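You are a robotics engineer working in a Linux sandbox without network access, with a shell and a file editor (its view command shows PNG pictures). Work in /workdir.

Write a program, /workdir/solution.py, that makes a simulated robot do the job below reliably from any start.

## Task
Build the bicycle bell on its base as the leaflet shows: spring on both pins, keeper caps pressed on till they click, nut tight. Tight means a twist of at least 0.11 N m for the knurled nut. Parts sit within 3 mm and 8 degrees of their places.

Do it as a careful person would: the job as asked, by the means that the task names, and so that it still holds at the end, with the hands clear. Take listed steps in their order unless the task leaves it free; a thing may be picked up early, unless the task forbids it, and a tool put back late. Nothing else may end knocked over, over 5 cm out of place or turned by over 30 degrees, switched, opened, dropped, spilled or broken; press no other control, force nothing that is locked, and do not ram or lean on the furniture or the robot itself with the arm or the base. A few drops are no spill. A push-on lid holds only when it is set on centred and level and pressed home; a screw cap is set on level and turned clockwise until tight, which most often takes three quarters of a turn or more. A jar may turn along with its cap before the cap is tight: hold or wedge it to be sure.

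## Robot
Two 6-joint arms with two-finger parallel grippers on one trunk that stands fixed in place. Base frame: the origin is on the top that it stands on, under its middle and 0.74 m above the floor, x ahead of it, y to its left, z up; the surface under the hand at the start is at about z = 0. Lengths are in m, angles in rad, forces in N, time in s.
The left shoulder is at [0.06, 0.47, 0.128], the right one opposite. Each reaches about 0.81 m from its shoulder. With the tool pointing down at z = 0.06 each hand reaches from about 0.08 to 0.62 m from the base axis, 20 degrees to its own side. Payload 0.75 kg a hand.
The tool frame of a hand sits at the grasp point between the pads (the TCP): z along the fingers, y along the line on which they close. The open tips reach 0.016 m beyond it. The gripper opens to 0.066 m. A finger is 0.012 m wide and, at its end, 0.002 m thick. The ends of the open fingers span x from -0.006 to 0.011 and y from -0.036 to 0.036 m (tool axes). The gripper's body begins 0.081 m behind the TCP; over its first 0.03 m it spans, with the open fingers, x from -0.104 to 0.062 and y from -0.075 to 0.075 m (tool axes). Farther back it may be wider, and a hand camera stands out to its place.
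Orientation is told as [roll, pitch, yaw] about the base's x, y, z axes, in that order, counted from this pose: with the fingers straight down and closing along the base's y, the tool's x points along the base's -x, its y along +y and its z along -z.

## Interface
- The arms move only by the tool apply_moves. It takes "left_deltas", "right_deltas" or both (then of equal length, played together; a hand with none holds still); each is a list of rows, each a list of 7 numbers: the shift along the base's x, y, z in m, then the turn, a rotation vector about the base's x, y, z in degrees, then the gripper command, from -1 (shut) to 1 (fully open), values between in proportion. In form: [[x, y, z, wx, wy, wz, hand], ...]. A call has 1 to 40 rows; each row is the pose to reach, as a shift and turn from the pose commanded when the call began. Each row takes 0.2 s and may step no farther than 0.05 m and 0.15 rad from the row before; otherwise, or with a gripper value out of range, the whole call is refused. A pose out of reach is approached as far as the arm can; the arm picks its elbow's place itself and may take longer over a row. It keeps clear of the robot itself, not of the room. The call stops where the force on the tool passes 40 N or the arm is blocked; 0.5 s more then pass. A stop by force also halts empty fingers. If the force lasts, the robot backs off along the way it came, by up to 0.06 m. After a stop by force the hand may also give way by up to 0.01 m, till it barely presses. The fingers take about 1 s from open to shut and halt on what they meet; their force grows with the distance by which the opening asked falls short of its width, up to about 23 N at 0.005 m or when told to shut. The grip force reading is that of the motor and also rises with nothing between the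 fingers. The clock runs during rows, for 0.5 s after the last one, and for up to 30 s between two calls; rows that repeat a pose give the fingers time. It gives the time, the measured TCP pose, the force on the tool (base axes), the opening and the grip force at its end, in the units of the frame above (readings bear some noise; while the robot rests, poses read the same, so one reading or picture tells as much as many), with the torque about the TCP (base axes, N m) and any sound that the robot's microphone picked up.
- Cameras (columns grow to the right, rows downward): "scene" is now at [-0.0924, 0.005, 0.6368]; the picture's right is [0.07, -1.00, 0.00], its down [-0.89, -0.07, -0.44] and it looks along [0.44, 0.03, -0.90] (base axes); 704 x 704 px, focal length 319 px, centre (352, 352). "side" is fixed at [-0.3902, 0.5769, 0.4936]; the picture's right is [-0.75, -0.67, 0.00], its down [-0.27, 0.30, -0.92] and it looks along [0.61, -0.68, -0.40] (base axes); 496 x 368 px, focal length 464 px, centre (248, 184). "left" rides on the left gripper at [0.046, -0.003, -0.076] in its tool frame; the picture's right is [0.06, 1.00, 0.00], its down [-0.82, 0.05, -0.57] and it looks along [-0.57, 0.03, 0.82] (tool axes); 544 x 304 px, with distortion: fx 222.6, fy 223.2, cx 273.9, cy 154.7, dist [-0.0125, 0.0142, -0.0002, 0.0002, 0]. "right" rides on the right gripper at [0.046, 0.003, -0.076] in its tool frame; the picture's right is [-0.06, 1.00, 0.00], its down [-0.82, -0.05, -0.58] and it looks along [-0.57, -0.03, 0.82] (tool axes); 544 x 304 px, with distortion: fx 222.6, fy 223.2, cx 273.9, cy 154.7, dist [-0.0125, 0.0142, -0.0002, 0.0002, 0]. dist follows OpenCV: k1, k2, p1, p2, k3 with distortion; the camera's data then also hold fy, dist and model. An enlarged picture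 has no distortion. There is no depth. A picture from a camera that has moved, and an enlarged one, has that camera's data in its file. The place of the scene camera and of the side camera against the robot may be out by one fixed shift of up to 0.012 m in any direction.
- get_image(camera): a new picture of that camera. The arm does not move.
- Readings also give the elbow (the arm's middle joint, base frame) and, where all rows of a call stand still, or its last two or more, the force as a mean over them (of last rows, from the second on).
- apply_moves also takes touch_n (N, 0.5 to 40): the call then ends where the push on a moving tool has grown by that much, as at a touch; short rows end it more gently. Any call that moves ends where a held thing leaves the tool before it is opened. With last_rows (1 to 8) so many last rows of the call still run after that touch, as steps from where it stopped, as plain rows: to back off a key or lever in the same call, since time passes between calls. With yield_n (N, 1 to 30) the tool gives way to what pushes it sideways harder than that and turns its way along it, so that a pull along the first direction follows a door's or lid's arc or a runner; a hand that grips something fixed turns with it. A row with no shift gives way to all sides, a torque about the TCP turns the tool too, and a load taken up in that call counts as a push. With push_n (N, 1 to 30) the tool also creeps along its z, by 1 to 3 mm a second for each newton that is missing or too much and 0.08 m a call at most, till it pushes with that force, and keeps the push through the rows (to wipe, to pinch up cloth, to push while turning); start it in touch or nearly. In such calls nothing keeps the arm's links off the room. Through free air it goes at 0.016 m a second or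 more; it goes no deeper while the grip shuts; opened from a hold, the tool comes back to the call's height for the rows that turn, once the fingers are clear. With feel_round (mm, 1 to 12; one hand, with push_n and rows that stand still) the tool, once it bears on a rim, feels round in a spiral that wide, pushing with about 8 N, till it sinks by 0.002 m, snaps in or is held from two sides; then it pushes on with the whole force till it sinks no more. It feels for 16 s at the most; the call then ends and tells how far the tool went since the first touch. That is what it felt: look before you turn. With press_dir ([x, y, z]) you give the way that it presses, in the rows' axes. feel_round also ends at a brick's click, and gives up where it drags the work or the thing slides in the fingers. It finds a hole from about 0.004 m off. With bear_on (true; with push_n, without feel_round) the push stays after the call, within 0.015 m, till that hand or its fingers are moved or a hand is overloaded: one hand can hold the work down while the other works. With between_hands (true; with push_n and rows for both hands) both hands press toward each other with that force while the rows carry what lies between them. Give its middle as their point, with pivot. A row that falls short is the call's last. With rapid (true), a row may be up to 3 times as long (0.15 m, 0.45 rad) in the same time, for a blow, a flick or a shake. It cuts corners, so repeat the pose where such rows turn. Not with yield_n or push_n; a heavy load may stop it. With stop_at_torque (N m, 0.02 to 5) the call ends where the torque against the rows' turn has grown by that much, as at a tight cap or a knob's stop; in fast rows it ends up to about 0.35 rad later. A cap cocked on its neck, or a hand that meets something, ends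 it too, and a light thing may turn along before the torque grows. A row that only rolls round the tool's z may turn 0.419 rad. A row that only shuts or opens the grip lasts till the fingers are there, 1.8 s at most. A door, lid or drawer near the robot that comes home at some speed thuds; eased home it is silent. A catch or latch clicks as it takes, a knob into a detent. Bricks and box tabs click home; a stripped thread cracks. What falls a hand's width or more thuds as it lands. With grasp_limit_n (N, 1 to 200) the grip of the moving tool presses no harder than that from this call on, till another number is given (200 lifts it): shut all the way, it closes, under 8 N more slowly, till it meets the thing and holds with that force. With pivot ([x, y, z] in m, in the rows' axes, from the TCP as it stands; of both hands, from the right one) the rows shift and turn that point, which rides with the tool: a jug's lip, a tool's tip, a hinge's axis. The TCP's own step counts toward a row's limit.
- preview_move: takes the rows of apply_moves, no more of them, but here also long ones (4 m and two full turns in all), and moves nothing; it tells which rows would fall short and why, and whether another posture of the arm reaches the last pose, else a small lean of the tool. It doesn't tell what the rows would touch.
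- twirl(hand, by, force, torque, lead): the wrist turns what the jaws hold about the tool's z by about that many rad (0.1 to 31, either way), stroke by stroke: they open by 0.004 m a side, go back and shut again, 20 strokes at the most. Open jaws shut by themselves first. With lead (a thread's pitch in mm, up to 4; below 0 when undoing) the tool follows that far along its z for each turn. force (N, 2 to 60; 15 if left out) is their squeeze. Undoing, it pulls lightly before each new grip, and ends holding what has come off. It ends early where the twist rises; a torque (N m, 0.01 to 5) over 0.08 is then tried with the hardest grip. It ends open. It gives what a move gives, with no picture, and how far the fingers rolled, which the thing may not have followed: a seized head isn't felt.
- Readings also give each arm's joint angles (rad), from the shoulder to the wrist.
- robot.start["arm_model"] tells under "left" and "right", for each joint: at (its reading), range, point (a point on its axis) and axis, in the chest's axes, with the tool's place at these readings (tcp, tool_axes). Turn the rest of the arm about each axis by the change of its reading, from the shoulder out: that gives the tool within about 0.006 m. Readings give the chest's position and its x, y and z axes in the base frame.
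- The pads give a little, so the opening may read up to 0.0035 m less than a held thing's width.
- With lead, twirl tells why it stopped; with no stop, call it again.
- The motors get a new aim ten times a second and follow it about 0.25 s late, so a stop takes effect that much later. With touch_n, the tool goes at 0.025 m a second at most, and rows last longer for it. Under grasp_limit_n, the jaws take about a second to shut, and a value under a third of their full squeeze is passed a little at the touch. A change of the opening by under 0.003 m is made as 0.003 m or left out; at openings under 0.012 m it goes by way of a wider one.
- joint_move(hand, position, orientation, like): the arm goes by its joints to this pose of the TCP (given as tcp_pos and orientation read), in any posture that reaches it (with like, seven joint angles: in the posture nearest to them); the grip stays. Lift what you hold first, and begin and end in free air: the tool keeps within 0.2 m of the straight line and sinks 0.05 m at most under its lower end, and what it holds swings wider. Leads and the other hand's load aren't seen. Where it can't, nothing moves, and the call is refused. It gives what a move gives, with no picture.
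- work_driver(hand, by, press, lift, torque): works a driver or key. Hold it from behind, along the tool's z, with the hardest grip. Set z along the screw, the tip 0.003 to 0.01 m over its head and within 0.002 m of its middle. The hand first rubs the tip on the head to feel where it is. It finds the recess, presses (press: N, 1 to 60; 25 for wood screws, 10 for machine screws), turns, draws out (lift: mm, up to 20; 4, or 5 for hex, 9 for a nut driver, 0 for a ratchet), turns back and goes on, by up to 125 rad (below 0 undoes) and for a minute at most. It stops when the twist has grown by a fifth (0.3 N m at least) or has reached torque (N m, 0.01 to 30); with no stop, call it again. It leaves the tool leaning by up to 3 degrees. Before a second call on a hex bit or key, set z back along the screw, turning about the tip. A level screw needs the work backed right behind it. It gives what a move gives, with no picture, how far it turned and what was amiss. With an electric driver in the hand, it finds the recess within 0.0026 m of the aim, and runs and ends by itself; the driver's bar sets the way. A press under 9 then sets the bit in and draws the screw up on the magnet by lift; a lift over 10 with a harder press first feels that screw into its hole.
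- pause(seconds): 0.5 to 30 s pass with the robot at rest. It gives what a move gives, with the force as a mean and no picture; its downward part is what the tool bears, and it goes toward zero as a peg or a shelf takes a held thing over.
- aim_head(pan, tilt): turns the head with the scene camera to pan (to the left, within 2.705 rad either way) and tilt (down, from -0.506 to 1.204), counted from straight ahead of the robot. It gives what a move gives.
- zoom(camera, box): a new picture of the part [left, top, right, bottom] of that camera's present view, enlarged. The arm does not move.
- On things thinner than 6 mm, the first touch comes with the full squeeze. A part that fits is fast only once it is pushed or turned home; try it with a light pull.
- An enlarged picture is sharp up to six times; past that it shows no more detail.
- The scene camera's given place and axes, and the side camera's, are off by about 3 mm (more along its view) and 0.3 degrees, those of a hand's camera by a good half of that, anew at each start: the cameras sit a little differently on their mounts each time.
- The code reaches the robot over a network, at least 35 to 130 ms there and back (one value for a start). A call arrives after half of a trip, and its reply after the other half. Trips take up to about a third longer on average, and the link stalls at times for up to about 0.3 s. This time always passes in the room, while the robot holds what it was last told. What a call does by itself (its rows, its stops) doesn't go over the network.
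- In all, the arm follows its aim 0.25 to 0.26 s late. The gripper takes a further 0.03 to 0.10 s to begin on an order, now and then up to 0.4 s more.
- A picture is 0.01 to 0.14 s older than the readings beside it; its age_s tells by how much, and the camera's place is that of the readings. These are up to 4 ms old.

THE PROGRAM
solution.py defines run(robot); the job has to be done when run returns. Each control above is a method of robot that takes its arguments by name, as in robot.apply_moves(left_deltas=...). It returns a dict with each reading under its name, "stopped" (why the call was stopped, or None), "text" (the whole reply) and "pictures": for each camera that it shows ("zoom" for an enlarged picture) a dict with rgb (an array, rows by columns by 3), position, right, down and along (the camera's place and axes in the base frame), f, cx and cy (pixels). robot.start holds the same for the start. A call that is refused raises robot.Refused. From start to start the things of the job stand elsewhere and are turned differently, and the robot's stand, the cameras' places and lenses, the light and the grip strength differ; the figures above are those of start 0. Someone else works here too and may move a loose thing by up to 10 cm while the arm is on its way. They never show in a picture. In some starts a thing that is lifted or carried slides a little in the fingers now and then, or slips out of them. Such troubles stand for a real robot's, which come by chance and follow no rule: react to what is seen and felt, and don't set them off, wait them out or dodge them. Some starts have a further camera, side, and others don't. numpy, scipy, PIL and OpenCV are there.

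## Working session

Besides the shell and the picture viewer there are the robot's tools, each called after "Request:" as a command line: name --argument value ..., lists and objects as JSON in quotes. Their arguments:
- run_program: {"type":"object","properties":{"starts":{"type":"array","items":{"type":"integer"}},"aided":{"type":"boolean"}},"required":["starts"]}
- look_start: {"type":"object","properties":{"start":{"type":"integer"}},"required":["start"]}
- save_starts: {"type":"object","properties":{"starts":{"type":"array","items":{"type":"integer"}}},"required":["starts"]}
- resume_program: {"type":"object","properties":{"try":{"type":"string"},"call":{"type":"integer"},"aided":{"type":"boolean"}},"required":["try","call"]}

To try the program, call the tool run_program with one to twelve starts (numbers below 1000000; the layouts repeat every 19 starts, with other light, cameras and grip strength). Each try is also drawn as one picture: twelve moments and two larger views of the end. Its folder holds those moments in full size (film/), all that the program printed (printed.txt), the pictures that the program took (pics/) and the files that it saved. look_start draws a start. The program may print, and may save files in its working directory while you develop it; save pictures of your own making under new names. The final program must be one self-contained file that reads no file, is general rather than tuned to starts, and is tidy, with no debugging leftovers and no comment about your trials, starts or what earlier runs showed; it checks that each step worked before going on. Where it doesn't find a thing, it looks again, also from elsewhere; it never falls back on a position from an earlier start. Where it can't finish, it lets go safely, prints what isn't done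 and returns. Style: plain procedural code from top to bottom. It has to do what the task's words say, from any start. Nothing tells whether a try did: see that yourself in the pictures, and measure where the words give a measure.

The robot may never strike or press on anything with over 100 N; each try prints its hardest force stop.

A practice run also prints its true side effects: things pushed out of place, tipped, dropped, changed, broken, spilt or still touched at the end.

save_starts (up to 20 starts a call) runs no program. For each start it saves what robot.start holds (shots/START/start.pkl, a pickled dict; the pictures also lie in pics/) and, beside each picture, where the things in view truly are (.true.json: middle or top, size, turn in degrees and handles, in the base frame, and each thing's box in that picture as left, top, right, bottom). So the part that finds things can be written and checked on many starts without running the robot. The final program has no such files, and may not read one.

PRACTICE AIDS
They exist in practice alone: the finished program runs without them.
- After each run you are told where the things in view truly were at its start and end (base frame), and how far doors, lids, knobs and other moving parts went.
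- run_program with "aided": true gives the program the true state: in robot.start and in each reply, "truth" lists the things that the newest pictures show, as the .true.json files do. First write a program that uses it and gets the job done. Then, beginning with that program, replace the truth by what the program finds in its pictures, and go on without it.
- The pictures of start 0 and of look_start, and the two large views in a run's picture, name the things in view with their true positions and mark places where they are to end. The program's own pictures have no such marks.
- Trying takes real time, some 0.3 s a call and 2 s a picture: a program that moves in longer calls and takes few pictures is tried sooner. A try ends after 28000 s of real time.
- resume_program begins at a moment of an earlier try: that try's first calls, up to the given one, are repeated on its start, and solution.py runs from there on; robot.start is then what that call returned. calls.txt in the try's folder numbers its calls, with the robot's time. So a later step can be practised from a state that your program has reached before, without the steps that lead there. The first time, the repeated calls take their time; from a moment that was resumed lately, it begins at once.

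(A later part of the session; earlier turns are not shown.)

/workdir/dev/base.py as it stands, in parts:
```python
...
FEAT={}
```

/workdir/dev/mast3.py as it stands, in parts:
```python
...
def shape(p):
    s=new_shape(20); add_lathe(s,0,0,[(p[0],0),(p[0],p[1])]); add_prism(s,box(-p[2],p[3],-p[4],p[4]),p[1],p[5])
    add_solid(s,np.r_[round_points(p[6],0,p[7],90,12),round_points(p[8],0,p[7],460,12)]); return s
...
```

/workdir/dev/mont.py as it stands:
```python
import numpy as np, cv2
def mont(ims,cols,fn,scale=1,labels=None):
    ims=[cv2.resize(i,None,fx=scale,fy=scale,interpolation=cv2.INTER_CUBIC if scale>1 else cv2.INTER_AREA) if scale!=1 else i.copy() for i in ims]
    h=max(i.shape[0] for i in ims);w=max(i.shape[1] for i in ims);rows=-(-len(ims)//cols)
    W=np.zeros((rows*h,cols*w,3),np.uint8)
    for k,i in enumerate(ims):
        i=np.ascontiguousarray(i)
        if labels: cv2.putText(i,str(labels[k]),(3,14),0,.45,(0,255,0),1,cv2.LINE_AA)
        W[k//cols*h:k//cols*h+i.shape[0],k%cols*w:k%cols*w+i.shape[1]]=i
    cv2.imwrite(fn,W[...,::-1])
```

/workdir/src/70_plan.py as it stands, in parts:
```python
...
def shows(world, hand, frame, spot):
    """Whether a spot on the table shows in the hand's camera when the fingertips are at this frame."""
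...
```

```bash
cd /workdir; cat src/80_act.py | head -260
```

```text
# ---------------------------------------------------------------- looking with the hands

GOOD_MATCH = 0.28


def spread_in(frame, origin, sigmas):
    """Covariance of a pose at origin, from spreads in mm and degrees along and about the axes of a frame."""
    axes = frame[:3, :3]
    mix = np.block([[axes, np.cross(axes.T, origin - frame[:3, 3]).T], [np.zeros((3, 3)), axes]])
    return mix @ np.diag(np.r_[np.array(sigmas[:3]) * MM, np.radians(sigmas[3:])] ** 2) @ mix.T


def hand_covers(world, hand, *apart_from):
    """What may hide something at the bell from a hand's camera, apart from the base itself."""
    others = [part for part in world["parts"] if not any(part is other for other in apart_from)]
    covers = [finger_cover(hand)] + [(part["shape"], part["frame"], 0.4 * MM) for part in others if part["built"]]
    return covers + [(part["shape"], grip_frame(hand) @ hand["hold"], MM) for part in others if part is hand["held"]]


def sight_fingers(world, hand):
    """Finds where the fingertips lie before the hand's camera."""
    frame, shape = grip_frame(hand), fingers_shape(hand["opening"])
    view = zoom_on(world, hand["name"], carry(frame, shape["points"]), 8 * MM)
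    seen, match, _ = locate(shape, [frame], [view], spread(3, 3, 0.2, 0.2), 6 * MM)
    trace_view('fingers', view, [(shape, seen)])
    trace('fingers', match, carry(inverse(true_tool(hand)), seen[:3, 3]) * 1e3)
    if match > GOOD_MATCH:
        hand["tips"] = carry(inverse(true_tool(hand)), seen[:3, 3])
    return match > GOOD_MATCH


def sight_fixed(world, hand, shape, frame, covariance, reach, but=None):
    """Fits something whose frame is known in a hand's camera, and mends the hand's pose by it."""
    view, covers = zoom_on(world, hand["name"], carry(frame, shape["points"]), reach), hand_covers(world, hand, but)
    deeper = unit(frame[:3, 3] - view["frame"][:3, 3]) * math.sqrt(covariance[2, 2])
    guesses = [shifted(frame, share * deeper) for share in (0, 0.9, -0.9, 1.8, -1.8)]
    seen, match, _ = locate(shape, guesses, [view], covariance, reach, covers, 8)
    trace_view('fixed', view, [(shape, seen)], covers)
    trace('  fixed', match, gap(frame, seen) * DEG, hand['offset'] * 1e3, np.degrees(turn_of(hand['lean'])))
    if match > 0.22:
        correct(hand, seen, frame)
        hand["at_bell"] = hand["lean"], hand["offset"]
    return match > 0.22


def sight_surroundings(world, hand, view):
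    """Mends a hand's pose by all that is known and shows in its whole picture. Tells whether that was enough."""
    eye, covers = view["frame"], hand_covers(world, hand)
    loose = [(part["shape"], part["frame"]) for part in world["parts"] if part["pegged"] and part["frame"] is not None]
    fixed = [(shape, frame) for shape, frame in world["fixed"][1:] if shape is not world["leaflet"]]
    scene = dict(pieces=[(shape, inverse(eye) @ frame) for shape, frame in fixed[:1] + loose + fixed[1:]])
    starts = [(0.5, eye)]
    for guess in (eye @ spun(z=twist) for twist in (0, 3, -3)):
        for score, shift in slide(scene, guess, view, 36, covers, 2):
            starts.append((score * (1 - (norm(shift) / 70) ** 2), guess @ pose(rotation=turn(np.array([-shift[1], shift[0], 0]) / view["f"]))))
    covariance = spread_in(true_tool(hand), eye[:3, 3], (5, 5, 5, 3, 3, 3))
    fits = [refine(scene, start, [view], eye, covariance, covers, (6.0, 3.0, 1.5, 1.0))
            for _, start in sorted(starts, key=lambda item: -item[0])[:4]]
    seen, match, _ = max(fits, key=lambda fit: fit[1])
    count = len(seen_edges(scene, seen, view, covers)[0])
    trace_view('around', view, [(scene, seen)], covers[:1])
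    trace('  around', match, count, gap(eye, seen) * DEG)
    if match < 0.33 or count < 150:
        return False
    correct(hand, seen, eye)
    view["frame"] = eye @ inverse(seen) @ eye
    return True


def sight_bell(world, hand, rough):
    """Mends a hand's pose by the bell's base or, once that is covered, by the dome."""
    dome = part_of(world, "dome")
    if dome["built"]:
        seat = seat_of(world, dome)
        require(sight_fixed(world, hand, dome["shape"], seat, spread(8, 5, 0.05, 0.05), 0.015 if rough else 4 * MM, dome), "the dome was not seen")
        sight_fixed(world, hand, world["crown"], seat, spread(0.7, 0.2, 0.05, 0.05), 1.5 * MM, dome)
        return
    if rough:
        require(sight_fixed(world, hand, world["stand"], world["bell"], spread(12, 9, 3, 3), 0.03), "the stand was not seen")
    require(sight_fixed(world, hand, world["dish"], world["bell"], spread(2, 2, 1, 1), 3 * MM), "the base was not seen")


def close_up(world, hand, part, reach):
    return zoom_on(world, hand["name"], carry(part["frame"], part["corners"]), reach + 3 * MM)


def fit_part(view, part, covariance, reach, covers, turns=(np.eye(4),), depths=(0,)):
    """Fits a part near its known frame. Gives the frame and the match.

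    The search starts from each of the turns, and from each of the depths, which are shares of its distance."""
    about, away = pose(part["middle"]), carry(part["frame"], part["middle"]) - view["frame"][:3, 3]
    guesses = [shifted(part["frame"], depth * away) @ about @ turned @ inverse(about) for turned in turns for depth in depths]
    seen, match, _ = locate(part["shape"], guesses, [view], covariance, reach, covers)
    trace_view(part['kind'], view, [(part["shape"], seen)], covers)
    trace('  part', part['name'], match, gap(part['frame'], seen) * DEG)
    return seen, match


def grips(hand, part):
    return part["width"] - 3.8 * MM < hand["opening"] < part["width"] + 1.5 * MM


def sight_held(world, hand):
    """Measures how the part lies between the fingers; it may have slid or twisted there."""
    part, frame = hand["held"], grip_frame(hand)
    part["frame"] = frame @ hand["hold"]
    require(grips(hand, part), "it has left the fingers")
    covers = [finger_cover(hand), (world["post"], world["bell"], 0.5 * MM)]
    covariance = spread_in(frame, part["frame"][:3, 3], (1.5, 0.6, 1.0, 1.5, 2.5, 4))
    seen, match = fit_part(close_up(world, hand, part, 3 * MM), part, covariance, 3 * MM, covers)
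    if match < max(0.4, 0.8 * hand["match"]):
        axes = part["frame"][:3, :3].T @ frame[:3, :3]
        turns = [spun(*pitch * axes[:, 1]) @ spun(z=yaw) for pitch in sorted(range(-40, 41, 10), key=abs)
                 for yaw in ((0, 6, -6, 12, -12) if part["period"] > 90 else (0,))]
        wider = fit_part(close_up(world, hand, part, 8 * MM), part, 9 * covariance, 8 * MM, covers, turns)
        seen, match = wider if wider[1] > 1.15 * match else (seen, match)
    hand["unseen"] = 0 if match > GOOD_MATCH else hand["unseen"] + 1
    require(hand["unseen"] < 3, "it was not seen in the fingers")
    if match > GOOD_MATCH:
        part["frame"], hand["hold"], hand["match"] = seen, inverse(frame) @ seen, max(match, 0.9 * hand["match"])


def sight_built(world, hand, part, swing, loose=False):
    """Measures a part on the bell that may have swung by so many degrees or, if loose, be off its seat."""
    riders = [other for other in world["parts"] if other["host"] is part and other["built"] and part["kind"] == "rotor"]
    place = seat_of(world, part)[:3, 3] + UP * part["drop"] * (part["kind"] == "nut") / 2
    model = dict(part, frame=pose(place, turn(UP * math.radians(yaw_of(part["frame"])))))
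    if part["kind"] == "spring":
        model["frame"], swing = seat_of(world, part), 0
    if riders:
        model["shape"] = rotor_shape(*([other["seat"][0] for other in riders if other["kind"] == kind] for kind in ("ring", "cap")))
    covers = hand_covers(world, hand, part, *riders, part["kind"] == "spring" and part["host"]) + [(world["post"], world["bell"], 0)]
    turns = [spun(z=yaw) for yaw in (sorted(range(-swing, swing + 1, 5), key=abs) if part["period"] > 90 else (0,))]
    view = close_up(world, hand, model, 4 * MM if loose else 1.5 * MM)
    seen, match = fit_part(view, model, spread(0.7, 0.7, 1.0, 4 if swing else 1), 1.4 * MM, covers, turns)
    if loose:
        turns = [spun(z=yaw) for yaw in (0, 7, -7)] if part["kind"] == "spring" else turns
        free = fit_part(view, model, spread(2, 2, 2, 4), 4 * MM, covers, turns, (0, -0.02, 0.02, -0.04))
        seen, match = free if free[1] > (1.0 if part["kind"] == "nut" else 1.15) * match else (seen, match)
    # Depth is the least sure, and only the spring can lie a little lower than its seat.
    ray, sunk = seen[:3, 3] - view["frame"][:3, 3], (seat_of(world, part) - seen)[2, 3]
    if 0 < sunk < 6 * MM and part["kind"] != "spring":
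        seen = shifted(seen, ray * sunk / ray[2])
    if match > GOOD_MATCH:
        part["frame"] = seen
        for rider in riders:
            rider["frame"] = seat_of(world, rider)
    return match > GOOD_MATCH


def follow_part(world, hand, part, reach):
    """Fits a part that is to be taken in a hand's camera. What it seems shifted by is put down to the hand."""
    covers = hand_covers(world, hand, part) + [(world["post" if part["frame"][2, 3] > 0.07 else "stand"], world["bell"], MM)]
    turns = [spun(z=yaw) for yaw in ((0, -6, 6) if part["period"] and reach > 5 * MM else (0,))]
    depths = (0, -0.04, 0.04) if reach > 3 * MM else (0,)
    rolls = part["kind"] == "spring" and not part["pegged"]
    covariance = spread(reach / MM, min(reach / MM, 4), 8 if rolls else 1, 3)
    seen, match = fit_part(close_up(world, hand, part, reach), part, covariance, reach, covers, turns, depths)
    # At the first look, a part's peg may be taken for the part.
    found = match > (0.22 if reach < 5 * MM else 0.36 if part["pegged"] else GOOD_MATCH)
    if found:
        shift = carry(part["frame"], part["middle"]) - carry(seen, part["middle"])
        hand["offset"], part["frame"] = hand["offset"] + shift, shifted(seen, shift)
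    return found


# ---------------------------------------------------------------- taking and placing

def bring(world, hand, frame):
    """Parks the other hand, and takes this one to a frame in free air."""
    for other in world["hands"].values():
        if other is not hand:
            park(obstacles(standing(world)), other)
    travel(obstacles(standing(world)), hand, frame)


def look_from(world, hands, point, distance, side=None):
    """Brings one of the hands to where it sees a point. Gives that hand and its whole picture, or None."""
    lookout = plan_lookout(world, hands, point, distance, side)
    if lookout is None:
        return None
    hand, frame = lookout
    trust_bell(hand)
    set_opening(hand, FULL_OPENING)
    bring(world, hand, frame)
    view = zoom_on(world, hand["name"])
    view["placed"] = sight_surroundings(world, hand, view)
    learn_table(world, view)
    return hand, view


def pick(world, part, plan):
    """Takes a part and lifts it. One that is not seen gets a second look before it counts as lost."""
    hand, grip, back = plan["hand"], plan["grip"], plan["back"]
    set_opening(hand, plan["opening"], grasp_limit_n=200)
    bring(world, hand, shifted(part["frame"] @ grip, (plan["distance"] + 0.02) * back))
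    if not part["pegged"]:
        sight_surroundings(world, hand, zoom_on(world, hand["name"]))
    part["failed"].append((hand["name"], part["frame"] @ grip))
    part["sure"] = False
    for reach, height, last in ((0.015, plan["distance"] - 0.01, 5 * MM), (4 * MM, 0.012, 3 * MM), (2 * MM, 0.0, 2 * MM)):
        if not follow_part(world, hand, part, reach) and height > 0:
            part["frame"] = None if len(part["failed"]) % 2 == 0 else part["frame"]
            raise Mishap("it was not at its place")
        goal = shifted(part["frame"] @ grip, height * back)
        sink(hand, goal, back=back, last=last)
        short = (grip_frame(hand) - goal)[:3, 3] @ back
        require(short < 4.5 * MM, "the fingers did not get down to it")
    if short < -1.5 * MM:
        rise(hand, 8 * MM, back)
        sink(hand, shifted(goal, MM * back), back=back, last=1.5 * MM)
    set_opening(hand, 0.0, grasp_limit_n=part["squeeze"])
    trace('  shut', hand['opening'] * 1e3, short * 1e3, gap(part['frame'] @ grip, grip_frame(hand))[:3] * 1e3)
    require(grips(hand, part), "the fingers missed it")
    hand.update(held=part, hold=inverse(grip_frame(hand)) @ part["frame"], match=0.0, unseen=1)
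    part["pegged"] = False
    sight_held(world, hand)
    rise(hand, plan["distance"], back)
    sight_held(world, hand)
    part["failed"].pop()


def let_go(world, hand, distance, share=1.0):
    """Opens as wide as there is room for, and draws back."""
    part, frame = hand["held"], grip_frame(hand)
    part["frame"] = frame @ hand["hold"]
    blocks = obstacles(standing(world))
    roomy = clearance(blocks, shifted(frame, 3 * MM * UP), wide_opening(part))[0] > 2.5 * MM
    hand["held"] = None
    set_opening(hand, wide_opening(part) if roomy else release_opening(part), grasp_limit_n=200)
    trace('  open', roomy, gap(frame, grip_frame(hand))[:3] * 1e3)
    rise(hand, distance, share=share)


def put_down(world, hand):
    """Sets the held part down at a free place."""
    part, blocks = hand["held"], obstacles(standing(world))
    trust_bell(hand)
    place = plan_place(blocks, free_spots(world, blocks, part), hand, part, inverse(hand["hold"]))[1]
    require(place is not None, "there is no place to put it down")
    frame = place @ inverse(hand["hold"])
    trace('  put down', place[:3, 3] * 1e3, lean_of(place))
    bring(world, hand, shifted(frame, HOVER * UP))
    sink(hand, shifted(frame, 0.011 * UP), last=4 * MM)
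    short = sink(hand, shifted(frame, -0.012 * UP), guided=True)
    trace('  short', short * 1e3)
    hand["offset"] = hand["offset"] + (0.012 - short) * UP
    let_go(world, hand, HOVER, 0.5)
    part["sure"] = False


def shove(world, part, hand, frame, shift):
    """Pushes a part along the table with the shut fingertips."""
    back = -frame[:3, 2]
    trust_bell(hand)
    set_opening(hand, 0.0, grasp_limit_n=200)
    bring(world, hand, shifted(frame, 2 * HOVER * back))
    sight_surroundings(world, hand, zoom_on(world, hand["name"]))
    for reach, height, last in ((0.015, 0.02, 4 * MM), (4 * MM, 0.0, 2 * MM)):
```

```bash
cd /workdir; cat src/80_act.py | tail -n +261
```

```text
        follow_part(world, hand, part, reach)
        require(sink(hand, shifted(frame, height * back), back=back, last=last) < 4 * MM, "the fingers did not get behind it")
    short = sink(hand, shifted(frame, shift), back=-unit(shift), last=5 * MM)
    part["frame"], part["pegged"] = shifted(part["frame"], unit(shift) * max(0, norm(shift) - short - 6 * MM)), False
    rise(hand, 2 * HOVER, back)


def aim(world, hand, height):
    """The grip frame at which the held part is so far above its seat."""
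    return shifted(seat_of(world, hand["held"]) @ hand["turn"] @ inverse(hand["hold"]), height * UP)


def lower(world, hand, height, **options):
    return sink(hand, aim(world, hand, height), hand["hold"][:3, 3], **options)


def rehearse(world, part, plan):
    """Looks at the bell from where the hand will hold the dome, which then hides it."""
    hand, frame = plan["hand"], seat_of(world, part) @ plan["seat_turn"] @ plan["grip"]
    trust_bell(hand)
    set_opening(hand, FULL_OPENING)
    bring(world, hand, shifted(frame, hover_over(world, part) * UP))
    sight_bell(world, hand, True)
    sink(hand, shifted(frame, (part["entry"] + 3 * MM) * UP), last=5 * MM)
    sight_bell(world, hand, False)


def line_up(world, hand):
    """Lowers the held part in stages till its bore meets the pin. Before each, it is measured against its seat."""
    part = hand["held"]
    entry = SHOULDER_HEIGHT if part["kind"] == "rotor" else part["entry"]
    stages = (part["entry"] + 0.02, 5 * MM), (entry + 9 * MM, 3 * MM), (entry - MM, 2 * MM)
    for index, (height, last) in enumerate(stages):
        sight_held(world, hand)
        if part["kind"] != "dome":
            sight_bell(world, hand, index == 0)
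        if part["host"] and part["kind"] != "nut" and index < 2:
            sight_built(world, hand, part["host"], 0 if index else 10)
        trace('  at', gap(aim(world, hand, 0), grip_frame(hand)) * DEG)
        lower(world, hand, height, last=last, waits=5 * (index == 2))


def send_home(world, hand):
    """Takes the part from the top of its pin down to its seat. Tells whether it got there."""
    part = hand["held"]
    short = lower(world, hand, part["drop"], last=2.5 * MM, guided=True, stray=3.3 * MM)
    trace('  short', short * 1e3)
    if part["kind"] not in ("spring", "cap", "nut") or hand["clicked"] or short == math.inf:
        return short < part["slack"] or hand["clicked"]
    # These enter by so little, or slip past their pins so easily, that only the camera can tell.
    sight_held(world, hand)
    sight_bell(world, hand, False)
    if part["kind"] == "spring":
        miss = off_seat(world, part)
        aside, above = np.linalg.norm(miss[:, :2], axis=1).max(), miss[:, 2].max() - part["entry"]
        return (aside < 2 * MM and above < 0) or (aside < MM and above < 1.8 * MM)
    miss = part["frame"][:3, 3] - seat_of(world, part)[:3, 3]
    trace('  entered', miss * 1e3)
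    return hand["clicked"] or miss[2] < (part["entry"] + part["drop"]) / 2 or (part["kind"] == "nut" and norm(miss[:2]) < 0.8 * MM)


def askew(world, part):
    """By how many degrees a part is turned from its seat."""
    return wrapped(yaw_of(part["frame"]) - yaw_of(seat_of(world, part)), part["period"]) if part["period"] > 90 else 0


def off_seat(world, part):
    """How far a part's bore, or each of the spring's eyes, is from where it is to end."""
    ends = np.array([[-SPRING_EYE, 0, 0], [SPRING_EYE, 0, 0]] if part["kind"] == "spring" else [[0, 0, 0]]) * MM
    miss = np.array([min(carry(part["frame"], ends) - end, key=norm) for end in carry(seat_of(world, part), ends)])
    trace('  off', part['name'], miss.ravel() * 1e3, askew(world, part), lean_of(part['frame']))
    return miss


def sits(world, part):
    """Whether a part, as last measured, is on its pin or pins and down on its seat."""
    miss = off_seat(world, part)
    farthest, highest = (3.5 * MM, part["entry"] + MM) if part["kind"] == "nut" else (2.2 * MM, 2.5 * MM)
    return np.linalg.norm(miss[:, :2], axis=1).max() < farthest and -2.5 * MM < miss[:, 2].min() and miss[:, 2].max() < highest


def seen_seated(world, hand, part):
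    """Whether the hand's camera shows a part at its place; None if it does not show it at all."""
    if part["kind"] != "dome":
        sight_bell(world, hand, True)
    if part["host"] and part["kind"] != "nut":
        sight_built(world, hand, part["host"], 25 if part["kind"] == "cap" else 10)
    return sits(world, part) if sight_built(world, hand, part, 15, True) else None


def check_seated(world, hand, part):
    """Makes sure that a part which was just let go sits at its place, if need be by a second look from elsewhere."""
    part["built"] = True
    verdict = seen_seated(world, hand, part)
    trace_truth(world, part)
    if not verdict and look_from(world, [hand], seat_of(world, part)[:3, 3], 0.075, -grip_frame(hand)[:3, 0]):
        verdict = seen_seated(world, hand, part)
    part["built"] = bool(verdict) or part["fast"]
    if verdict is None and not part["built"]:
        part["frame"] = None
    require(part["built"], "it does not sit at its place")


def seat(world, hand):
    """Puts the held part on its seat, lets go of it and checks it."""
    part, hand["clicked"] = hand["held"], False
    trust_bell(hand)
    bring(world, hand, aim(world, hand, hover_over(world, part) + 5 * MM))
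    for tries_left in (4, 3, 2, 1, 0):
        line_up(world, hand)
        home = send_home(world, hand)
        trace('  seated', home, gap(aim(world, hand, 0), grip_frame(hand)) * DEG)
        if home:
            break
        require(tries_left, "it does not go onto its pin")
        rise(hand, 0.03, share=0.5)
    part["fast"] = hand["clicked"] and part["kind"] == "cap"
    let_go(world, hand, hover_over(world, part))
    check_seated(world, hand, part)


# ---------------------------------------------------------------- making fast

ROLL_AXIS = np.array([-4.0, 0, 0]) * MM  # in the grip frame
STROKE = 5.4
TIGHT = 0.18


def press_on(world, cap):
    """Presses a cap till it clicks, with the shut fingertips, which cannot slide along it."""
    plan = plan_press(world, cap)
    require(plan, "no hand can press it")
    hand, frame = plan
    hand["clicked"] = False
    trust_bell(hand)
    set_opening(hand, 0.0)
    bring(world, hand, shifted(frame, (HOVER + 5 * MM) * UP))
    sight_bell(world, hand, True)
    sink(hand, shifted(frame, 0.012 * UP), last=4 * MM)
    require(follow_part(world, hand, cap, 4 * MM), "it was not seen under the fingers")
    trace_checkpoint(world, 'press')
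    sink(hand, shifted(frame, MM * UP))
    press(hand, 34)
    cap["fast"] = hand["clicked"]
    rise(hand, HOVER)
    set_opening(hand, 0.04)
    check_seated(world, hand, cap)
    require(cap["fast"], "it did not click")


def turn_straight(world, part):
    """Turns a seated part about its pin till it points as the leaflet shows."""
    for _ in range(3):
        trace('  askew', askew(world, part))
        plan = plan_turning(world, part) if abs(askew(world, part)) > 3.5 else None
        if plan is None:
            return
        hand, frame = plan["hand"], part["frame"] @ plan["grip"]
        trust_bell(hand)
        set_opening(hand, wide_opening(part))
        bring(world, hand, shifted(frame, (HOVER + 0.015) * UP))
        for height, last in ((0.015, 4 * MM), (0.0, 2 * MM)):
            sight_bell(world, hand, height > 0)
            sight_built(world, hand, part, 5)
            require(sink(hand, shifted(part["frame"] @ plan["grip"], height * UP), last=last) < 4 * MM, "the fingers did not get down to it")
        set_opening(hand, 0.0)
        about, angle = pose(part["frame"][:3, 3]), -askew(world, part)
        swing = about @ spun(z=angle) @ inverse(about)
        send(hand, [nudged(hand["command"], gap(true_tool(hand), swing @ true_tool(hand)) * share) for share in (0.5, 1, 1)])
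        part["frame"] = swing @ part["frame"]
        set_opening(hand, wide_opening(part))
        rise(hand, HOVER + 0.015)
        sight_bell(world, hand, True)
        sight_built(world, hand, part, 15)
        trace_truth(world, part)


def twist(hand):
    """The torque with which the hand's roll is resisted."""
    return -hand["read"][:3, 2] @ hand["reply"][hand["name"] + "_ft_torque"]


def straddle(world, hand, nut):
    """Brings the open fingers around the nut, with the wrist's axis on the post, unless they are there."""
    def goal(height):
        heading = math.radians(yaw_of(grip_frame(hand) @ pose(rotation=DOWN)))
        return pose(seat_of(world, nut)[:3, 3] + height * UP, turn(UP * heading) @ DOWN) @ pose(-ROLL_AXIS)

    sight_bell(world, hand, True)
    miss = gap(goal(0), grip_frame(hand))
    trace('  straddle', miss * DEG)
    if norm(miss[:2]) > 3 * MM or not 1.2 * MM < miss[2] < 7 * MM:
        if miss[2] < 0.02:
            rise(hand, 0.022)
        sink(hand, goal(0.016), ROLL_AXIS, last=4 * MM)
        sight_bell(world, hand, False)
        require(sink(hand, goal(5 * MM), ROLL_AXIS) < 3 * MM, "the fingers did not get down to it")


def tighten(hand):
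    """Turns on in small steps till the twist is well over what is asked. Tells whether it came to that."""
    for _ in range(8):
        roll(hand, 0.045)
        trace('   twist', twist(hand))
        if twist(hand) > TIGHT:
            return True
        if hand["sense"] * arm_angles(hand, hand["read"])[5] > 2.88:
            break
    return False


def screw_on(world, nut):
    """Turns the nut down stroke by stroke, and tight."""
    hand, frame = plan_screwing(world, nut)
    trust_bell(hand)
    set_opening(hand, 0.03)
    bring(world, hand, frame)
    by_joints(hand, hand["command"], angles_now(hand, hand["command"]))
    for _ in range(14):
        roll(hand, -STROKE / 2 - hand["sense"] * arm_angles(hand, hand["command"])[5])
        straddle(world, hand, nut)
        set_opening(hand, 0.0)
        tight = grips(hand, nut) and not roll(hand, STROKE, stop_at_torque=0.08) and tighten(hand)
        set_opening(hand, 0.03)
        if tight or not sight_built(world, hand, nut, 0, True):
            break
    rise(hand, HOVER)
    check_seated(world, hand, nut)
    nut["fast"] = tight and nut["frame"][2, 3] < seat_of(world, nut)[2, 3] + 2.5 * MM
    require(nut["fast"], "it did not come tight")
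```

```bash
cd /workdir; cat src/90_run.py
```

```text
# ---------------------------------------------------------------- keeping track of the things

def new_world(robot):
    hands = {name: new_hand(robot, name) for name in ("left", "right")}
    lenses = {name: lens_of(robot.start["pictures"][name], hand["read"]) for name, hand in hands.items()}
    return dict(robot=robot, hands=hands, lenses=lenses, shift=np.zeros(3), parts=parts_in_order(), bell=None, troubled=False,
                fixed=[(robot_shape(hands.values()), np.eye(4))], boards=[gear_board_shape(), dome_board_shape()],
                leaflet=leaflet_shape(), stand=stand_shape(), dish=dish_shape(), post=post_shape(), crown=crown_shape())


def park_both(world):
    for hand in world["hands"].values():
        park(obstacles(standing(world)), hand)
    return True


def aim_head(world, pan, tilt):
    world["robot"].aim_head(pan=pan, tilt=tilt)
    world["lenses"]["scene"] = lens_of(world["robot"].get_image(camera="scene")["pictures"]["scene"])
    view = whole_table(world)
    learn_table(world, view)
    return view


def survey(world):
    """Finds the leaflet, the stand and the boards with the scene camera, from several places if need be."""
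    park_both(world)
    before = {id(shape): frame for shape, frame in world["fixed"]}
    for pan, tilt in ((0, 1.15), (0.5, 0.9), (-0.5, 0.9)):
        view = aim_head(world, pan, tilt)
        del world["fixed"][1:]
        leaflet = before.get(id(world["leaflet"]), find_leaflet(world, view))
        if leaflet is not None:
            world["fixed"].append((world["leaflet"], leaflet))
        if world["bell"] is None:
            world["bell"] = find_stand(world, view)
            if world["bell"] is None:
                continue
            world["shift"][2], world["bell"][2, 3] = DISH_HEIGHT - world["bell"][2, 3], DISH_HEIGHT
            view = whole_table(world)
        world["fixed"].append((world["stand"], world["bell"]))
        boards = [None, None]
        for index, shape in enumerate(world["boards"]):
            boards[index] = find_board(world, view, shape, before.get(id(shape)))
            if boards[index] is not None:
                world["fixed"].append((shape, boards[index]))
        if all(board is not None for board in boards):
            break
    require(world["bell"] is not None, "the stand was not found")
    return boards


def place_on_boards(world, boards):
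    for part in world["parts"]:
        if part["rest"] and boards[part["rest"][0]] is not None:
            part["peg"] = boards[part["rest"][0]] @ pose(np.array(part["rest"][1:]) * MM)
            if part["pegged"]:
                part["frame"], part["sure"] = part["peg"], True


def meet_bell(world, hand):
    """Takes a hand's first look at the bell, which tells how that hand truly leans."""
    for distance in (0.085, 0.11, 0.14):
        try:
            if look_from(world, [hand], world["bell"][:3, 3], distance):
                return sight_bell(world, hand, True)
        except Mishap as mishap:
            print("Looking at the bell again:", mishap)


def search(world, part):
    """Seeks a part with the scene camera, and then with the hands' cameras."""
    park_both(world)
    part["frame"] = None
    frame, like = max((seek_in(world, part, view) for view in table_views(world)), key=lambda item: item[1])
    ways = [world["bell"][:3, :3] @ spun(z=yaw)[:3, 0] for yaw in (90, 270, 180, 0)]
    middle = carry(world["bell"], [0.03, 0, 0.01 - DISH_HEIGHT])
    places = [(part["peg"][:3, 3], None, 0.45)] if part["pegged"] and part["peg"] is not None else []
    places += [(world["bell"][:3, 3], None, 0.45)] if world["parts"][0]["built"] else []
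    places += [(middle + 0.05 * way, way, 0.45) for way in sorted(ways, key=lambda way: -way[0])]
    places += [(np.array([x, y, 0.01]), None, 0.3) for y in (0.12, -0.12, 0.33, -0.33) for x in (0.12, 0.33)]
    for point, side, enough in places:
        if like > enough:
            break
        sighting = look_from(world, world["hands"].values(), point, 0.13, side)
        if sighting:
            frame, like = max((frame, like), seek_in(world, part, sighting[1]), key=lambda item: item[1])
    if like < 0.3 and part["decoys"]:
        # Nothing else is left, so the likeliest of the things that were turned down gets another chance.
        frame, like = max((frame, like), *part["decoys"], key=lambda item: item[1])
        part["decoys"], part["doubt"] = [], 0.7 * part["doubt"]
    require(like > 0.2, "it was not found")
    part["frame"], part["sure"] = frame, False


def inspect(world, part):
    """Makes sure, from close by, that a thing is the part and how it lies. In doubt, it looks again from elsewhere."""
    middle, lying = carry(part["frame"], part["middle"]), part["frame"]
    # How far the spring has rolled shows only when it is seen lengthwise.
    side, best = lying[:3, 0] if part["kind"] == "spring" else None, (lying, 0.0)
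    for reach in (0.016, 0.03):
        sighting = look_from(world, world["hands"].values(), middle, 0.07, side)
        if not sighting:
            break
        hand, view = sighting
        frame, like = identify(world, part, hand["name"], middle, reach)
        shift = (middle - carry(frame, part["middle"])) * [1, 1, 0]
        if norm(shift) < 0.012 and not view["placed"]:
            hand["offset"], frame = hand["offset"] + shift, shifted(frame, shift)
        best = max(best, (frame, like), key=lambda item: item[1])
        if like > 0.42:
            break
        side = turn(UP * 2) @ unit((view["frame"][:3, 3] - middle) * [1, 1, 0])
    if best[1] < part["doubt"]:
        part["decoys"].append((lying, best[1]))
        part["frame"] = None
        raise Mishap("what was taken for it is something else")
    part.update(frame=best[0], sure=True, pegged=on_peg(part, best[0]), decoys=[])


def find_again(world, part):
    """Finds a part that is not where it was. Its board may have been moved, or else the part alone."""
    place_on_boards(world, survey(world))
    search(world, part)


# ---------------------------------------------------------------- the job

def recover(world):
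    """After a mishap, frees the hands: a part that is still held is put down."""
    for hand in world["hands"].values():
        part = hand["held"]
        if hand["parked"]:
            continue
        if part:
            send(hand, [hand["command"]] * 3)
        if part and not grips(hand, part):
            part["frame"], hand["held"] = None, None
        if not hand["held"] and hand["opening"] < 0.0125:
            set_opening(hand, 0.0125, grasp_limit_n=200)
        retreat(hand)
        if hand["held"]:
            put_down(world, hand)


def make_sure(world, part):
    if part["frame"] is None:
        find_again(world, part)
    if not part["sure"]:
        inspect(world, part)


def relay(world, part):
    """Sets a part down where it can be taken better or, if no hand can take it, pushes it there."""
    plan = plan_relay(world, part)[1]
    if plan and len(part["failed"]) < 4:
        trace('== relay', part['name'], plan['hand']['name'], np.degrees(math.atan2(plan['grip'][2, 0], -plan['grip'][2, 2])))
        pick(world, part, plan)
        put_down(world, plan["hand"])
        return
    part["sure"], part["failed"] = False, []
    push = plan_shove(world, part)
    require(push, "no hand can take it")
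    trace('== shove', part['name'], push[0]['name'], push[2])
    shove(world, part, *push)


def make_way(world, nut):
    """Moves the nut at once if the dome would hem it in later. Tells whether that is settled."""
    trace_checkpoint(world, 'way')
    if nut["frame"] is None or norm((nut["frame"] - world["bell"])[:2, 3]) > 0.1:
        return True
    make_sure(world, nut)
    dome = nut["host"]
    lying, dome["frame"] = dome["frame"], seat_of(world, dome)
    cost, dome["frame"] = plan_direct(world, nut)[0], lying
    if cost > 4:
        relay(world, nut)
    return True


def bring_to_seat(world, part):
    """Takes a part to its seat or, if no grip leads there, a step of the way."""
    make_sure(world, part)
    plan = plan_direct(world, part)[1]
    if plan is None:
        relay(world, part)
        return
    trace('== plan', part['name'], plan['hand']['name'], np.degrees(math.atan2(plan['grip'][2, 0], -plan['grip'][2, 2])))
    if part["kind"] == "dome":
        rehearse(world, part, plan)
    pick(world, part, plan)
    plan["hand"]["turn"] = plan["seat_turn"]
    seat(world, plan["hand"])


def make_fast(world, part):
    """Does what a part needs once it is on its seat."""
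    if part["kind"] == "cap" and not part["fast"]:
        press_on(world, part)
    if part["kind"] == "nut":
        screw_on(world, part)
    if part["name"] in ("lever", "second cap"):
        turn_straight(world, part["host"] or part)


def finished(part):
    return part["fast"] if part["kind"] in ("cap", "nut") else part["built"]


def fit_on(world, part):
    """One try at fitting a part. Tells whether it is done."""
    trace_checkpoint(world, part['name'])
    if not part["built"]:
        bring_to_seat(world, part)
    if part["built"]:
        make_fast(world, part)
    return finished(part)


def persist(world, what, tries, step, *arguments):
    """Repeats a step till it tells that it is done. After a mishap, the hands are freed first."""
    for _ in range(tries):
        try:
            if world["troubled"]:
                recover(world)
                world["troubled"] = False
            if step(world, *arguments):
                return True
        except (Mishap, world["robot"].Refused) as mishap:
            print("Trouble with the %s: %s" % (what, mishap))
            trace('MISHAP', what, mishap)
            world["troubled"] = True
    return False


def prepare(world):
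    """Finds the things, and learns how each hand truly stands."""
    place_on_boards(world, survey(world))
    for hand in world["hands"].values():
        sight_fingers(world, hand)
    views = table_views(world)
    for part in world["parts"]:
        if part["frame"] is None:
            frame, like = max((seek_in(world, part, view) for view in views), key=lambda item: item[1])
            part["frame"] = frame if like > 0.3 else None
    for hand in world["hands"].values():
        meet_bell(world, hand)
    for part in world["parts"]:
        if part["frame"] is None:
            persist(world, part["name"], 1, search, part)
    return True


def run(robot):
    world = new_world(robot)
    if persist(world, "survey", 3, prepare):
        persist(world, "nut", 4, make_way, part_of(world, "nut"))
        for part in world["parts"]:
            if not persist(world, part["name"], 24, fit_on, part):
                break
    persist(world, "arms", 3, park_both)
    undone = [part["name"] for part in world["parts"] if not finished(part)]
    print("Not done: " + ", ".join(undone) if undone else "The bell is built.")
```

```bash
cd /workdir
cat dev/idt.py; cat dev/plan.py; cat dev/drop.py; ls runs/031_start14 runs/031_start14/pics | head -60; grep -n "MISHAP\|== \|identify \|####" runs/031_start14/dbg.txt | tail -50
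```

```text
# offline identify cases: case(file) -> world, part, view, record
exec(open('/workdir/dev/base.py').read())
import os
PARTS=parts_in_order(); _W={}
def loadview(f):
    d=pickle.load(open(f,'rb')); v=d['view']; F=v['frame']
    view=prepared(dict(v,rgb=cv2.imdecode(d['rgb'],1),right=F[:3,0],down=F[:3,1],along=F[:3,2],position=F[:3,3])); return view
def run_world(run):
    if run not in _W:
        w,_=pickle.load(open(sorted(glob.glob(run+'/ck_*.pkl'))[0],'rb'))
        _W[run]=w
    return _W[run]
SH=dict(stand=stand_shape(),gear=gear_board_shape(),dome=dome_board_shape(),leaflet=leaflet_shape())
def case(f):
    r=pickle.load(open(f,'rb')); run=os.path.dirname(os.path.dirname(f)); w0=run_world(run)
    view=loadview('%s/v/%03d.pkl'%(run,r['n']))
    old={(len(s['solids']),len(s['points'])):s for s,_ in w0['fixed']}
    def new(s): return SH['stand'] if s is w0['stand'] else SH['leaflet'] if s is w0['leaflet'] else SH['gear'] if s is w0['boards'][0] else SH['dome'] if s is w0['boards'][1] else robot_shape(w0['hands'].values())
    w=dict(w0,fixed=[(new(old[a,b]),F) for a,b,F in r['fixed']],bell=r['bell'],stand=SH['stand'],leaflet=SH['leaflet'],boards=[SH['gear'],SH['dome']])
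    w['parts']=[dict(p,frame=q['frame'],built=q['built'],pegged=bool(q.get('pegged',q['rest']))) for p,q in zip(PARTS,r['parts'])]
    for p in w['parts']:
        F=[F for s,F in w['fixed'] if p['rest'] and s is w['boards'][p['rest'][0]]]
        p['peg']=F[0]@pose(np.array(p['rest'][1:])*MM) if F else None
    w['lenses']={k:dict(l,table=r['table']) for k,l in w0['lenses'].items()}
    if r['finger']:
        h=dict(w['hands'][view['camera']],opening=r['finger'][0],read=r['finger'][1],offset=np.zeros(3),lean=np.eye(3),tips=np.zeros(3),held=None)
        w['hands']=dict(w['hands']); w['hands'][view['camera']]=h
    return w,part_of(w,r['part']),view,r
def verdict(part,frame,r):
    c=carry(frame,part['middle']); best=None
    for t in r['truth']:
        d=norm(np.array(t['centre'][:2])-c[:2]); dz=abs(t['centre'][2]-c[2]); dt=abs(lean_of(frame)-t['tilt'])
        if part['kind'] in('ring','spring'): dt=min(dt,abs(180-lean_of(frame)-t['tilt']))
        if best is None or d<best[0]: best=(d,dz,dt)
    if best is None or best[0]>.02: return 'false'
    return 'good' if best[0]<.013 and best[1]<.004 and best[2]<16 else 'posed'
exec(open('/workdir/dev/base.py').read())
from fake import Fake
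def offline(n):
    r=Fake(n); H={k:new_hand(r,k) for k in('left','right')}; D=pickle.load(open(f'/workdir/dev/w{n}.pkl','rb')); st=pickle.load(open(f'/workdir/shots/{n}/start.pkl','rb'))
    w=dict(robot=r,hands=H,lenses={k:lens_of(st['pictures'][k],new_hand(type('R',(),dict(start=st)),k)['read']) for k in H},fixed=[(robot_shape(H.values()),np.eye(4))],parts=parts_in_order(),stand=stand_shape(),post=post_shape(),bell=D['S'])
    w['fixed']+=[(w['stand'],D['S']),(gear_board_shape(),D['B'][0]),(dome_board_shape(),D['B'][1])]+([(leaflet_shape(),D['L'])] if D['L'] is not None else [])
    T={t['name'].split()[-1]:t for t in r.truth}
    for p,F in zip(w['parts'],D['P']):
        t=T.get(p['kind'])
        if F is None or (p['kind']=='nut' and t['tilt']==0): F=pose([*(t['centre'][:2]+D['B'][0][:2,3]-[u for u in r.truth if u['name']=='gear board'][0]['centre'][:2]),t['foot_top_z'][0]])@spun(z=t['yaw'])
        if not p['rest']: F[2,3]+=t['centre'][2]-carry(F,p['middle'])[2]
        p['frame']=F
    return w
def desc(p,pl):
    G=pl['grip']; return '%s%s%.0f%s'%(p['kind'][:2],pl['hand']['name'][0].upper(),np.degrees(math.atan2(G[2,0],-G[2,2])),('r%.0f'%np.degrees(math.asin(G[2,1])) if abs(G[2,1])>.01 else '')+('s' if pl['back'][2]<.999 else ''))
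if __name__=='__main__':
  for n in eval(sys.argv[1]):
    w=offline(n); t0=time.time(); s='%d:'%n
    for p in w['parts']:
        on=len(sys.argv)<3 or p['kind'] in sys.argv[2]
        for k in range(4 if on else 0):
            c,pl=plan_direct(w,p)
            if pl: s+=' %s(%.1f)'%(desc(p,pl),c); break
            c,pl=plan_relay(w,p)
            if not pl: s+=' %s-FAIL'%p['kind']; break
            B=obstacles(standing(w,p)); F0=F=plan_place(B,free_spots(w,B,p),pl['hand'],p,pl['grip'])[1]
            s+=' [%s(%.1f)>%s]'%(desc(p,pl),c,np.round(F[:3,3]*100).astype(int))
            z=F[:3,2]; z2=UP if z[2]>.7 else unit(z*[1,1,0]); F=pose(F[:3,3],turn(unit(np.cross(z,z2))*math.acos(min(1,z@z2)))@F[:3,:3]); F[2,3]+=carry(F0,p['corners'])[:,2].min()-carry(F,p['corners'])[:,2].min(); p['frame']=F; p['rest']=None
        p['frame']=seat_of(w,p); p['built']=True
        if on and p['kind']=='cap':
            pl=plan_press(w,p); s+=' P%s'%(pl[0]['name'][0]+'%.0f'%(180-lean_of(pl[1])) if pl else '-FAIL')
        if on and p['name'] in('lever','second cap'):
            pl=plan_turning(w,p['host'] or p); s+=' T%s'%(desc(p,pl)[2:] if pl else '-FAIL')
        if on and p['kind']=='nut':
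            h,f=plan_screwing(w,p); s+=' S%s%.1f'%(h['name'][0],reach_cost(h,shifted(f,-HOVER*UP),HOVER))
    print(s,'%.0fs'%(time.time()-t0),flush=True)
exec(open('/workdir/dev/plan.py').read().split("if __name__")[0])
rng=np.random.default_rng(int(sys.argv[1])); kinds=sys.argv[2].split(','); N=int(sys.argv[3])
def rest_pose(p):
    k=p['kind']; r=rng.random()
    if k=='spring': T=spun(x=rng.uniform(-90,90))
    elif k=='rotor': T=[np.eye(4),spun(x=90),spun(x=46),spun(x=180),spun(y=21)][rng.integers(5)]
    elif k in('cap','nut'): T=[np.eye(4),spun(x=90),spun(x=180)][rng.integers(3)]
    elif k=='ring': T=np.eye(4)
    else: T=[np.eye(4),spun(x=180)][rng.integers(2)]
    return spun(z=rng.uniform(0,360))@T
for kind in kinds:
  res=[]
  for it in range(N):
    n=rng.integers(19); w=offline(n); w['leaflet']=None
    for p in w['parts']:
        if p['kind']==kind: break
        p['frame']=seat_of(w,p); p['built']=True
    O=obstacles(standing(w,p)); a=p['frame'][:3,3]; b=w['bell'][:3,3]; T=rest_pose(p)
    for _ in range(500):
        xy=(a+(b-a)*rng.random())[:2]+rng.normal(0,.03,2); lv=[l for l in LEVELS[1:] if room_for(O,np.array([[*xy,l-.002]]))[0]<0][0]
        F=pose([*xy,0])@T@pose(-p['middle']); F[2,3]+=lv-carry(F,p['corners'])[:,2].min()
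        if room_for(O,carry(F,np.concatenate([s['skin'] for s in p['shape']['solids']]))).min()>-1e-4: break
    p['frame']=settled(p,F); p['rest']=None; s='%d %s l%.0f'%(n,np.round(carry(F,p['middle'])*1e3).astype(int),lean_of(p['frame'])); t0=time.time(); ok=False
    for k in range(4):
        c,pl=plan_direct(w,p)
        if pl: s+=' %s(%.1f)'%(desc(p,pl),c); ok=True; break
        c,pl=plan_relay(w,p)
        if not pl: s+=' FAIL'; break
        B=obstacles(standing(w,p)); F0=F=plan_place(B,free_spots(w,B,p),pl['hand'],p,pl['grip'])[1]
        s+=' [%s(%.1f)>l%.0f]'%(desc(p,pl),c,lean_of(F))
        if kind!='spring':
            z=F[:3,2]; z2=UP if z[2]>.7 else unit(z*[1,1,0]); F=pose(F[:3,3],turn(unit(np.cross(z,z2))*math.acos(min(1,z@z2)))@F[:3,:3]); F[2,3]+=carry(F0,p['corners'])[:,2].min()-carry(F,p['corners'])[:,2].min()
        p['frame']=settled(p,F)
    res.append(ok)
    if not ok or len(sys.argv)>4: print('  ',kind,s,'%.0fs'%(time.time()-t0),'d_bell %.0f'%(norm((xy-b[:2]))*1e3),flush=True)
  print(kind,sum(res),'of',N,flush=True)
runs/031_start14:
calls.txt
ck_1055.pkl
ck_1116.pkl
ck_1162.pkl
ck_1194.pkl
ck_1253.pkl
ck_126.pkl
ck_1262.pkl
ck_1270.pkl
ck_1293.pkl
ck_1316.pkl
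ck_1364.pkl
ck_1372.pkl
ck_314.pkl
ck_388.pkl
ck_470.pkl
ck_540.pkl
ck_56.pkl
ck_610.pkl
ck_694.pkl
ck_718.pkl
ck_794.pkl
ck_822.pkl
ck_930.pkl
ck_959.pkl
ck_967.pkl
dbg.txt
film
film.png
pics
printed.txt
solution.py
v

runs/031_start14/pics:
000_left.json
000_left.png
000_right.json
000_right.png
000_scene.json
000_scene.png
000_side.json
000_side.png
005_scene.json
005_scene.png
006_zoom.json
006_zoom.png
007_zoom.json
007_zoom.png
008_zoom.json
008_zoom.png
009_zoom.json
009_zoom.png
010_zoom.json
010_zoom.png
011_zoom.json
011_zoom.png
014_scene.json
014_scene.png
1250:  identify nut left [175. 486.   8.] 93 0.3 | true [ 242. -427.    7.] 0
1251:MISHAP nut what was taken for it is something else
1252:#### checkpoint 967 nut t=968
1262:  identify nut scene [ 241. -427.    7.] 0 0.61 | true [ 242. -427.    7.] 0
1267:  identify nut right [ 238. -424.    7.] 0 0.59 | true [ 242. -427.    7.] 0
1268:== plan nut right 0.0
1345:MISHAP nut stopped in row 1 (right hand): the held thing left the tool; the commanded pose is now the measured one
1354:#### checkpoint 1055 nut t=1066
1371:  identify nut right [371. -21.   8.] 85 0.49 | true [371. -25.   8.] 90
1376:  identify nut right [370. -26.   8.] 89 0.66 | true [371. -25.   8.] 90
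1377:== shove nut left [ 0.03 -0.02  0.  ]
1412:#### checkpoint 1116 nut t=1185
1418:  identify nut right [392. -40.   8.] 90 0.39 | true [393. -40.   8.] 90
1424:  identify nut left [391. -40.   8.] 91 0.38 | true [393. -40.   8.] 90
1425:== shove nut left [-0.   -0.04  0.  ]
1464:#### checkpoint 1162 nut t=1268
1470:  identify nut right [401. -64.   8.] 90 0.5 | true [403. -63.   8.] 90
1471:== shove nut right [ 0.01 -0.03  0.  ]
1501:#### checkpoint 1194 nut t=1313
1506:  identify nut right [411. -95.   8.] 87 0.53 | true [410. -90.   8.] 90
1507:== relay nut right 54.0
1571:#### checkpoint 1253 nut t=1380
1576:  identify nut right [219.  46.  21.] 179 0.74 | true [220.  47.  21.] 180
1577:== relay nut left 128.0
1584:MISHAP nut it was not at its place
1585:#### checkpoint 1262 nut t=1404
1590:  identify nut left [220.  44.  21.] 167 0.85 | true [220.  47.  21.] 180
1591:== relay nut left 128.0
1597:MISHAP nut it was not at its place
1598:#### checkpoint 1270 nut t=1429
1608:  identify nut scene [219.  46.  21.] 179 0.93 | true [220.  47.  21.] 180
1613:  identify nut left [219.  46.  21.] 179 0.65 | true [220.  47.  21.] 180
1614:== relay nut left 128.0
1620:MISHAP nut it was not at its place
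1621:#### checkpoint 1293 nut t=1468
1626:  identify nut left [220.  45.  21.] 167 0.65 | true [220.  47.  21.] 180
1627:== relay nut left -128.0
1641:MISHAP nut it was not at its place
1650:#### checkpoint 1316 nut t=1498
1660:  identify nut scene [219.  46.  21.] 179 0.92 | true [220.  47.  21.] 180
1665:  identify nut left [219.  46.  21.] 179 0.66 | true [220.  47.  21.] 180
1666:== shove nut left [ 0.01 -0.03  0.  ]
1698:#### checkpoint 1364 nut t=1555
1703:  identify nut left [219.  14.  21.] 179 0.74 | true [220.  15.  21.] 180
1704:== relay nut left 128.0
1710:MISHAP nut it was not at its place
1711:#### checkpoint 1372 nut t=1574
1716:  identify nut left [219.  13.  21.] 169 0.86 | true [220.  15.  21.] 180
1717:== relay nut right 128.0
1724:MISHAP nut it was not at its place
```

```bash
cd /workdir; sed -n 1,60p runs/031_start14/dbg.txt | cut -c1-170; ls runs/031_start14/pics | grep png | sed -n 1,40p | tr '\n' ' '
```

```text
  travel left 4 [138. 122. 122.] [138. 122.]
  travel right 4 [214. 122. 122.] [215. 122.]
stand 0.43
board 3.87 0.5
board 2.4 0.42
board 3.82 0.52
board 2.45 0.48
board 4.0 0.53
board 3.39 0.08
board 2.89 0.07
board 2.86 0.09
  [v1 fingers]
fingers 0.78 [ 3.96  0.52 18.01]
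  [v2 fingers]
fingers 0.8 [ 5.88 -0.65 15.06]
  [v3 identify]
  identify rotor scene [203. -75.  13.] 0 0.71 | true [204. -74.  13.] 0
  [v4 identify]
  identify rotor scene [203. -75.  13.] 0 0.71 | true [204. -74.  13.] 0
  [v5 identify]
  identify dome scene [ 378. -111.   20.] 4 0.59 | true [ 378. -109.   21.] 5
  [v6 identify]
  identify dome scene [ 378. -111.   20.] 4 0.6 | true [ 378. -109.   21.] 5
  travel left 4 [115.  49.  34.] [115.  34.]
  [v7 around]
  around 0.52 1350 [-3.71 -6.09 -0.11 -2.18 -0.69  0.03]
  [v8 fixed]
  fixed 0.48 [ 0.09 -0.15  0.13 -0.13 -0.01 -0.31] [ 2.93  8.44 -2.16] [ 0.43  2.24 -0.03]
  [v9 fixed]
  fixed 0.6 [ 0.11 -0.09 -0.17 -0.02 -0.52  0.24] [ 2.69  8.29 -2.23] [0.48 2.36 0.28]
  travel left 4 [ 43.  61. 119.] [ 43. 119.]
  travel right 4 [114.  49.  34.] [114.  34.]
  [v10 around]
  around 0.49 1518 [-1.52 -2.41  0.6   2.    0.76  0.62]
  [v11 fixed]
  fixed 0.6 [ 0.35 -0.57  0.8  -0.08 -0.29  0.21] [ 2.94 -0.11 -2.06] [-1.65  1.36 -0.62]
  [v12 fixed]
  fixed 0.64 [-0.    0.09 -0.   -0.03  0.12 -0.18] [ 3.09  0.33 -2.85] [-1.35  1.44 -0.82]
  travel right 4 [ 47.  66. 119.] [ 47. 119.]
  travel right 4 [119.  38.  37.] [119.  37.]
  [v13 around]
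  around 0.49 1528 [ 3.35  2.6  -0.84  0.27  0.66  0.44]
  [v14 identify]
  identify nut right [ -47. -237.   10.] 26 0.18 | true [ 242. -427.    7.] 0
  [v15 identify]
  identify nut right [ -85. -234.    7.] 158 0.25 | true [ 242. -427.    7.] 0
  [v16 identify]
  identify nut right [ -73. -194.    8.] 97 0.18 | true [ 242. -427.    7.] 0
  [v17 identify]
  identify nut right [ -85. -118.    7.] 160 0.17 | true [ 242. -427.    7.] 0
  [v18 identify]
  identify nut right [-56. 108.   7.] 0 0.18 | true [ 242. -427.    7.] 0
  travel right 4 [38. 43. 58.] [38. 58.]
  [v19 around]
  around 0.46 2794 [ 1.53 -0.89 -0.2   0.61  0.02 -0.97]
  [v20 identify]
  identify nut right [177. 486.   7.] 163 0.42 | true [ 242. -427.    7.] 0
#### checkpoint 56 way t=84
#### checkpoint 56 lever t=84
== plan lever left 12.0
000_left.png 000_right.png 000_scene.png 000_side.png 005_scene.png 006_zoom.png 007_zoom.png 008_zoom.png 009_zoom.png 010_zoom.png 011_zoom.png 014_scene.png 015_zoom.png 016_zoom.png 017_zoom.png 018_zoom.png 019_zoom.png 020_zoom.png 021_zoom.png 022_zoom.png 023_zoom.png 024_zoom.png 025_zoom.png 026_zoom.png 027_zoom.png 028_zoom.png 030_zoom.png 031_zoom.png 035_zoom.png 036_zoom.png 037_zoom.png 043_zoom.png 044_zoom.png 045_zoom.png 048_zoom.png 049_zoom.png 050_zoom.png 056_zoom.png 057_zoom.png 058_zoom.png 
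```

```bash
cd /workdir; cat > /tmp/a.py <<'E'
exec(open('/workdir/dev/base.py').read())
ims=[cv2.imread('runs/031_start14/pics/%03d_zoom.png'%n) for n in (24,25,26)]
print([i.shape for i in ims])
cv2.imwrite('/tmp/m.png',np.hstack([cv2.resize(i,None,fx=640/i.shape[0],fy=640/i.shape[0]) for i in ims]))
E
python /tmp/a.py
```

```text
[(704, 704, 3), (704, 704, 3), (704, 704, 3)]
```

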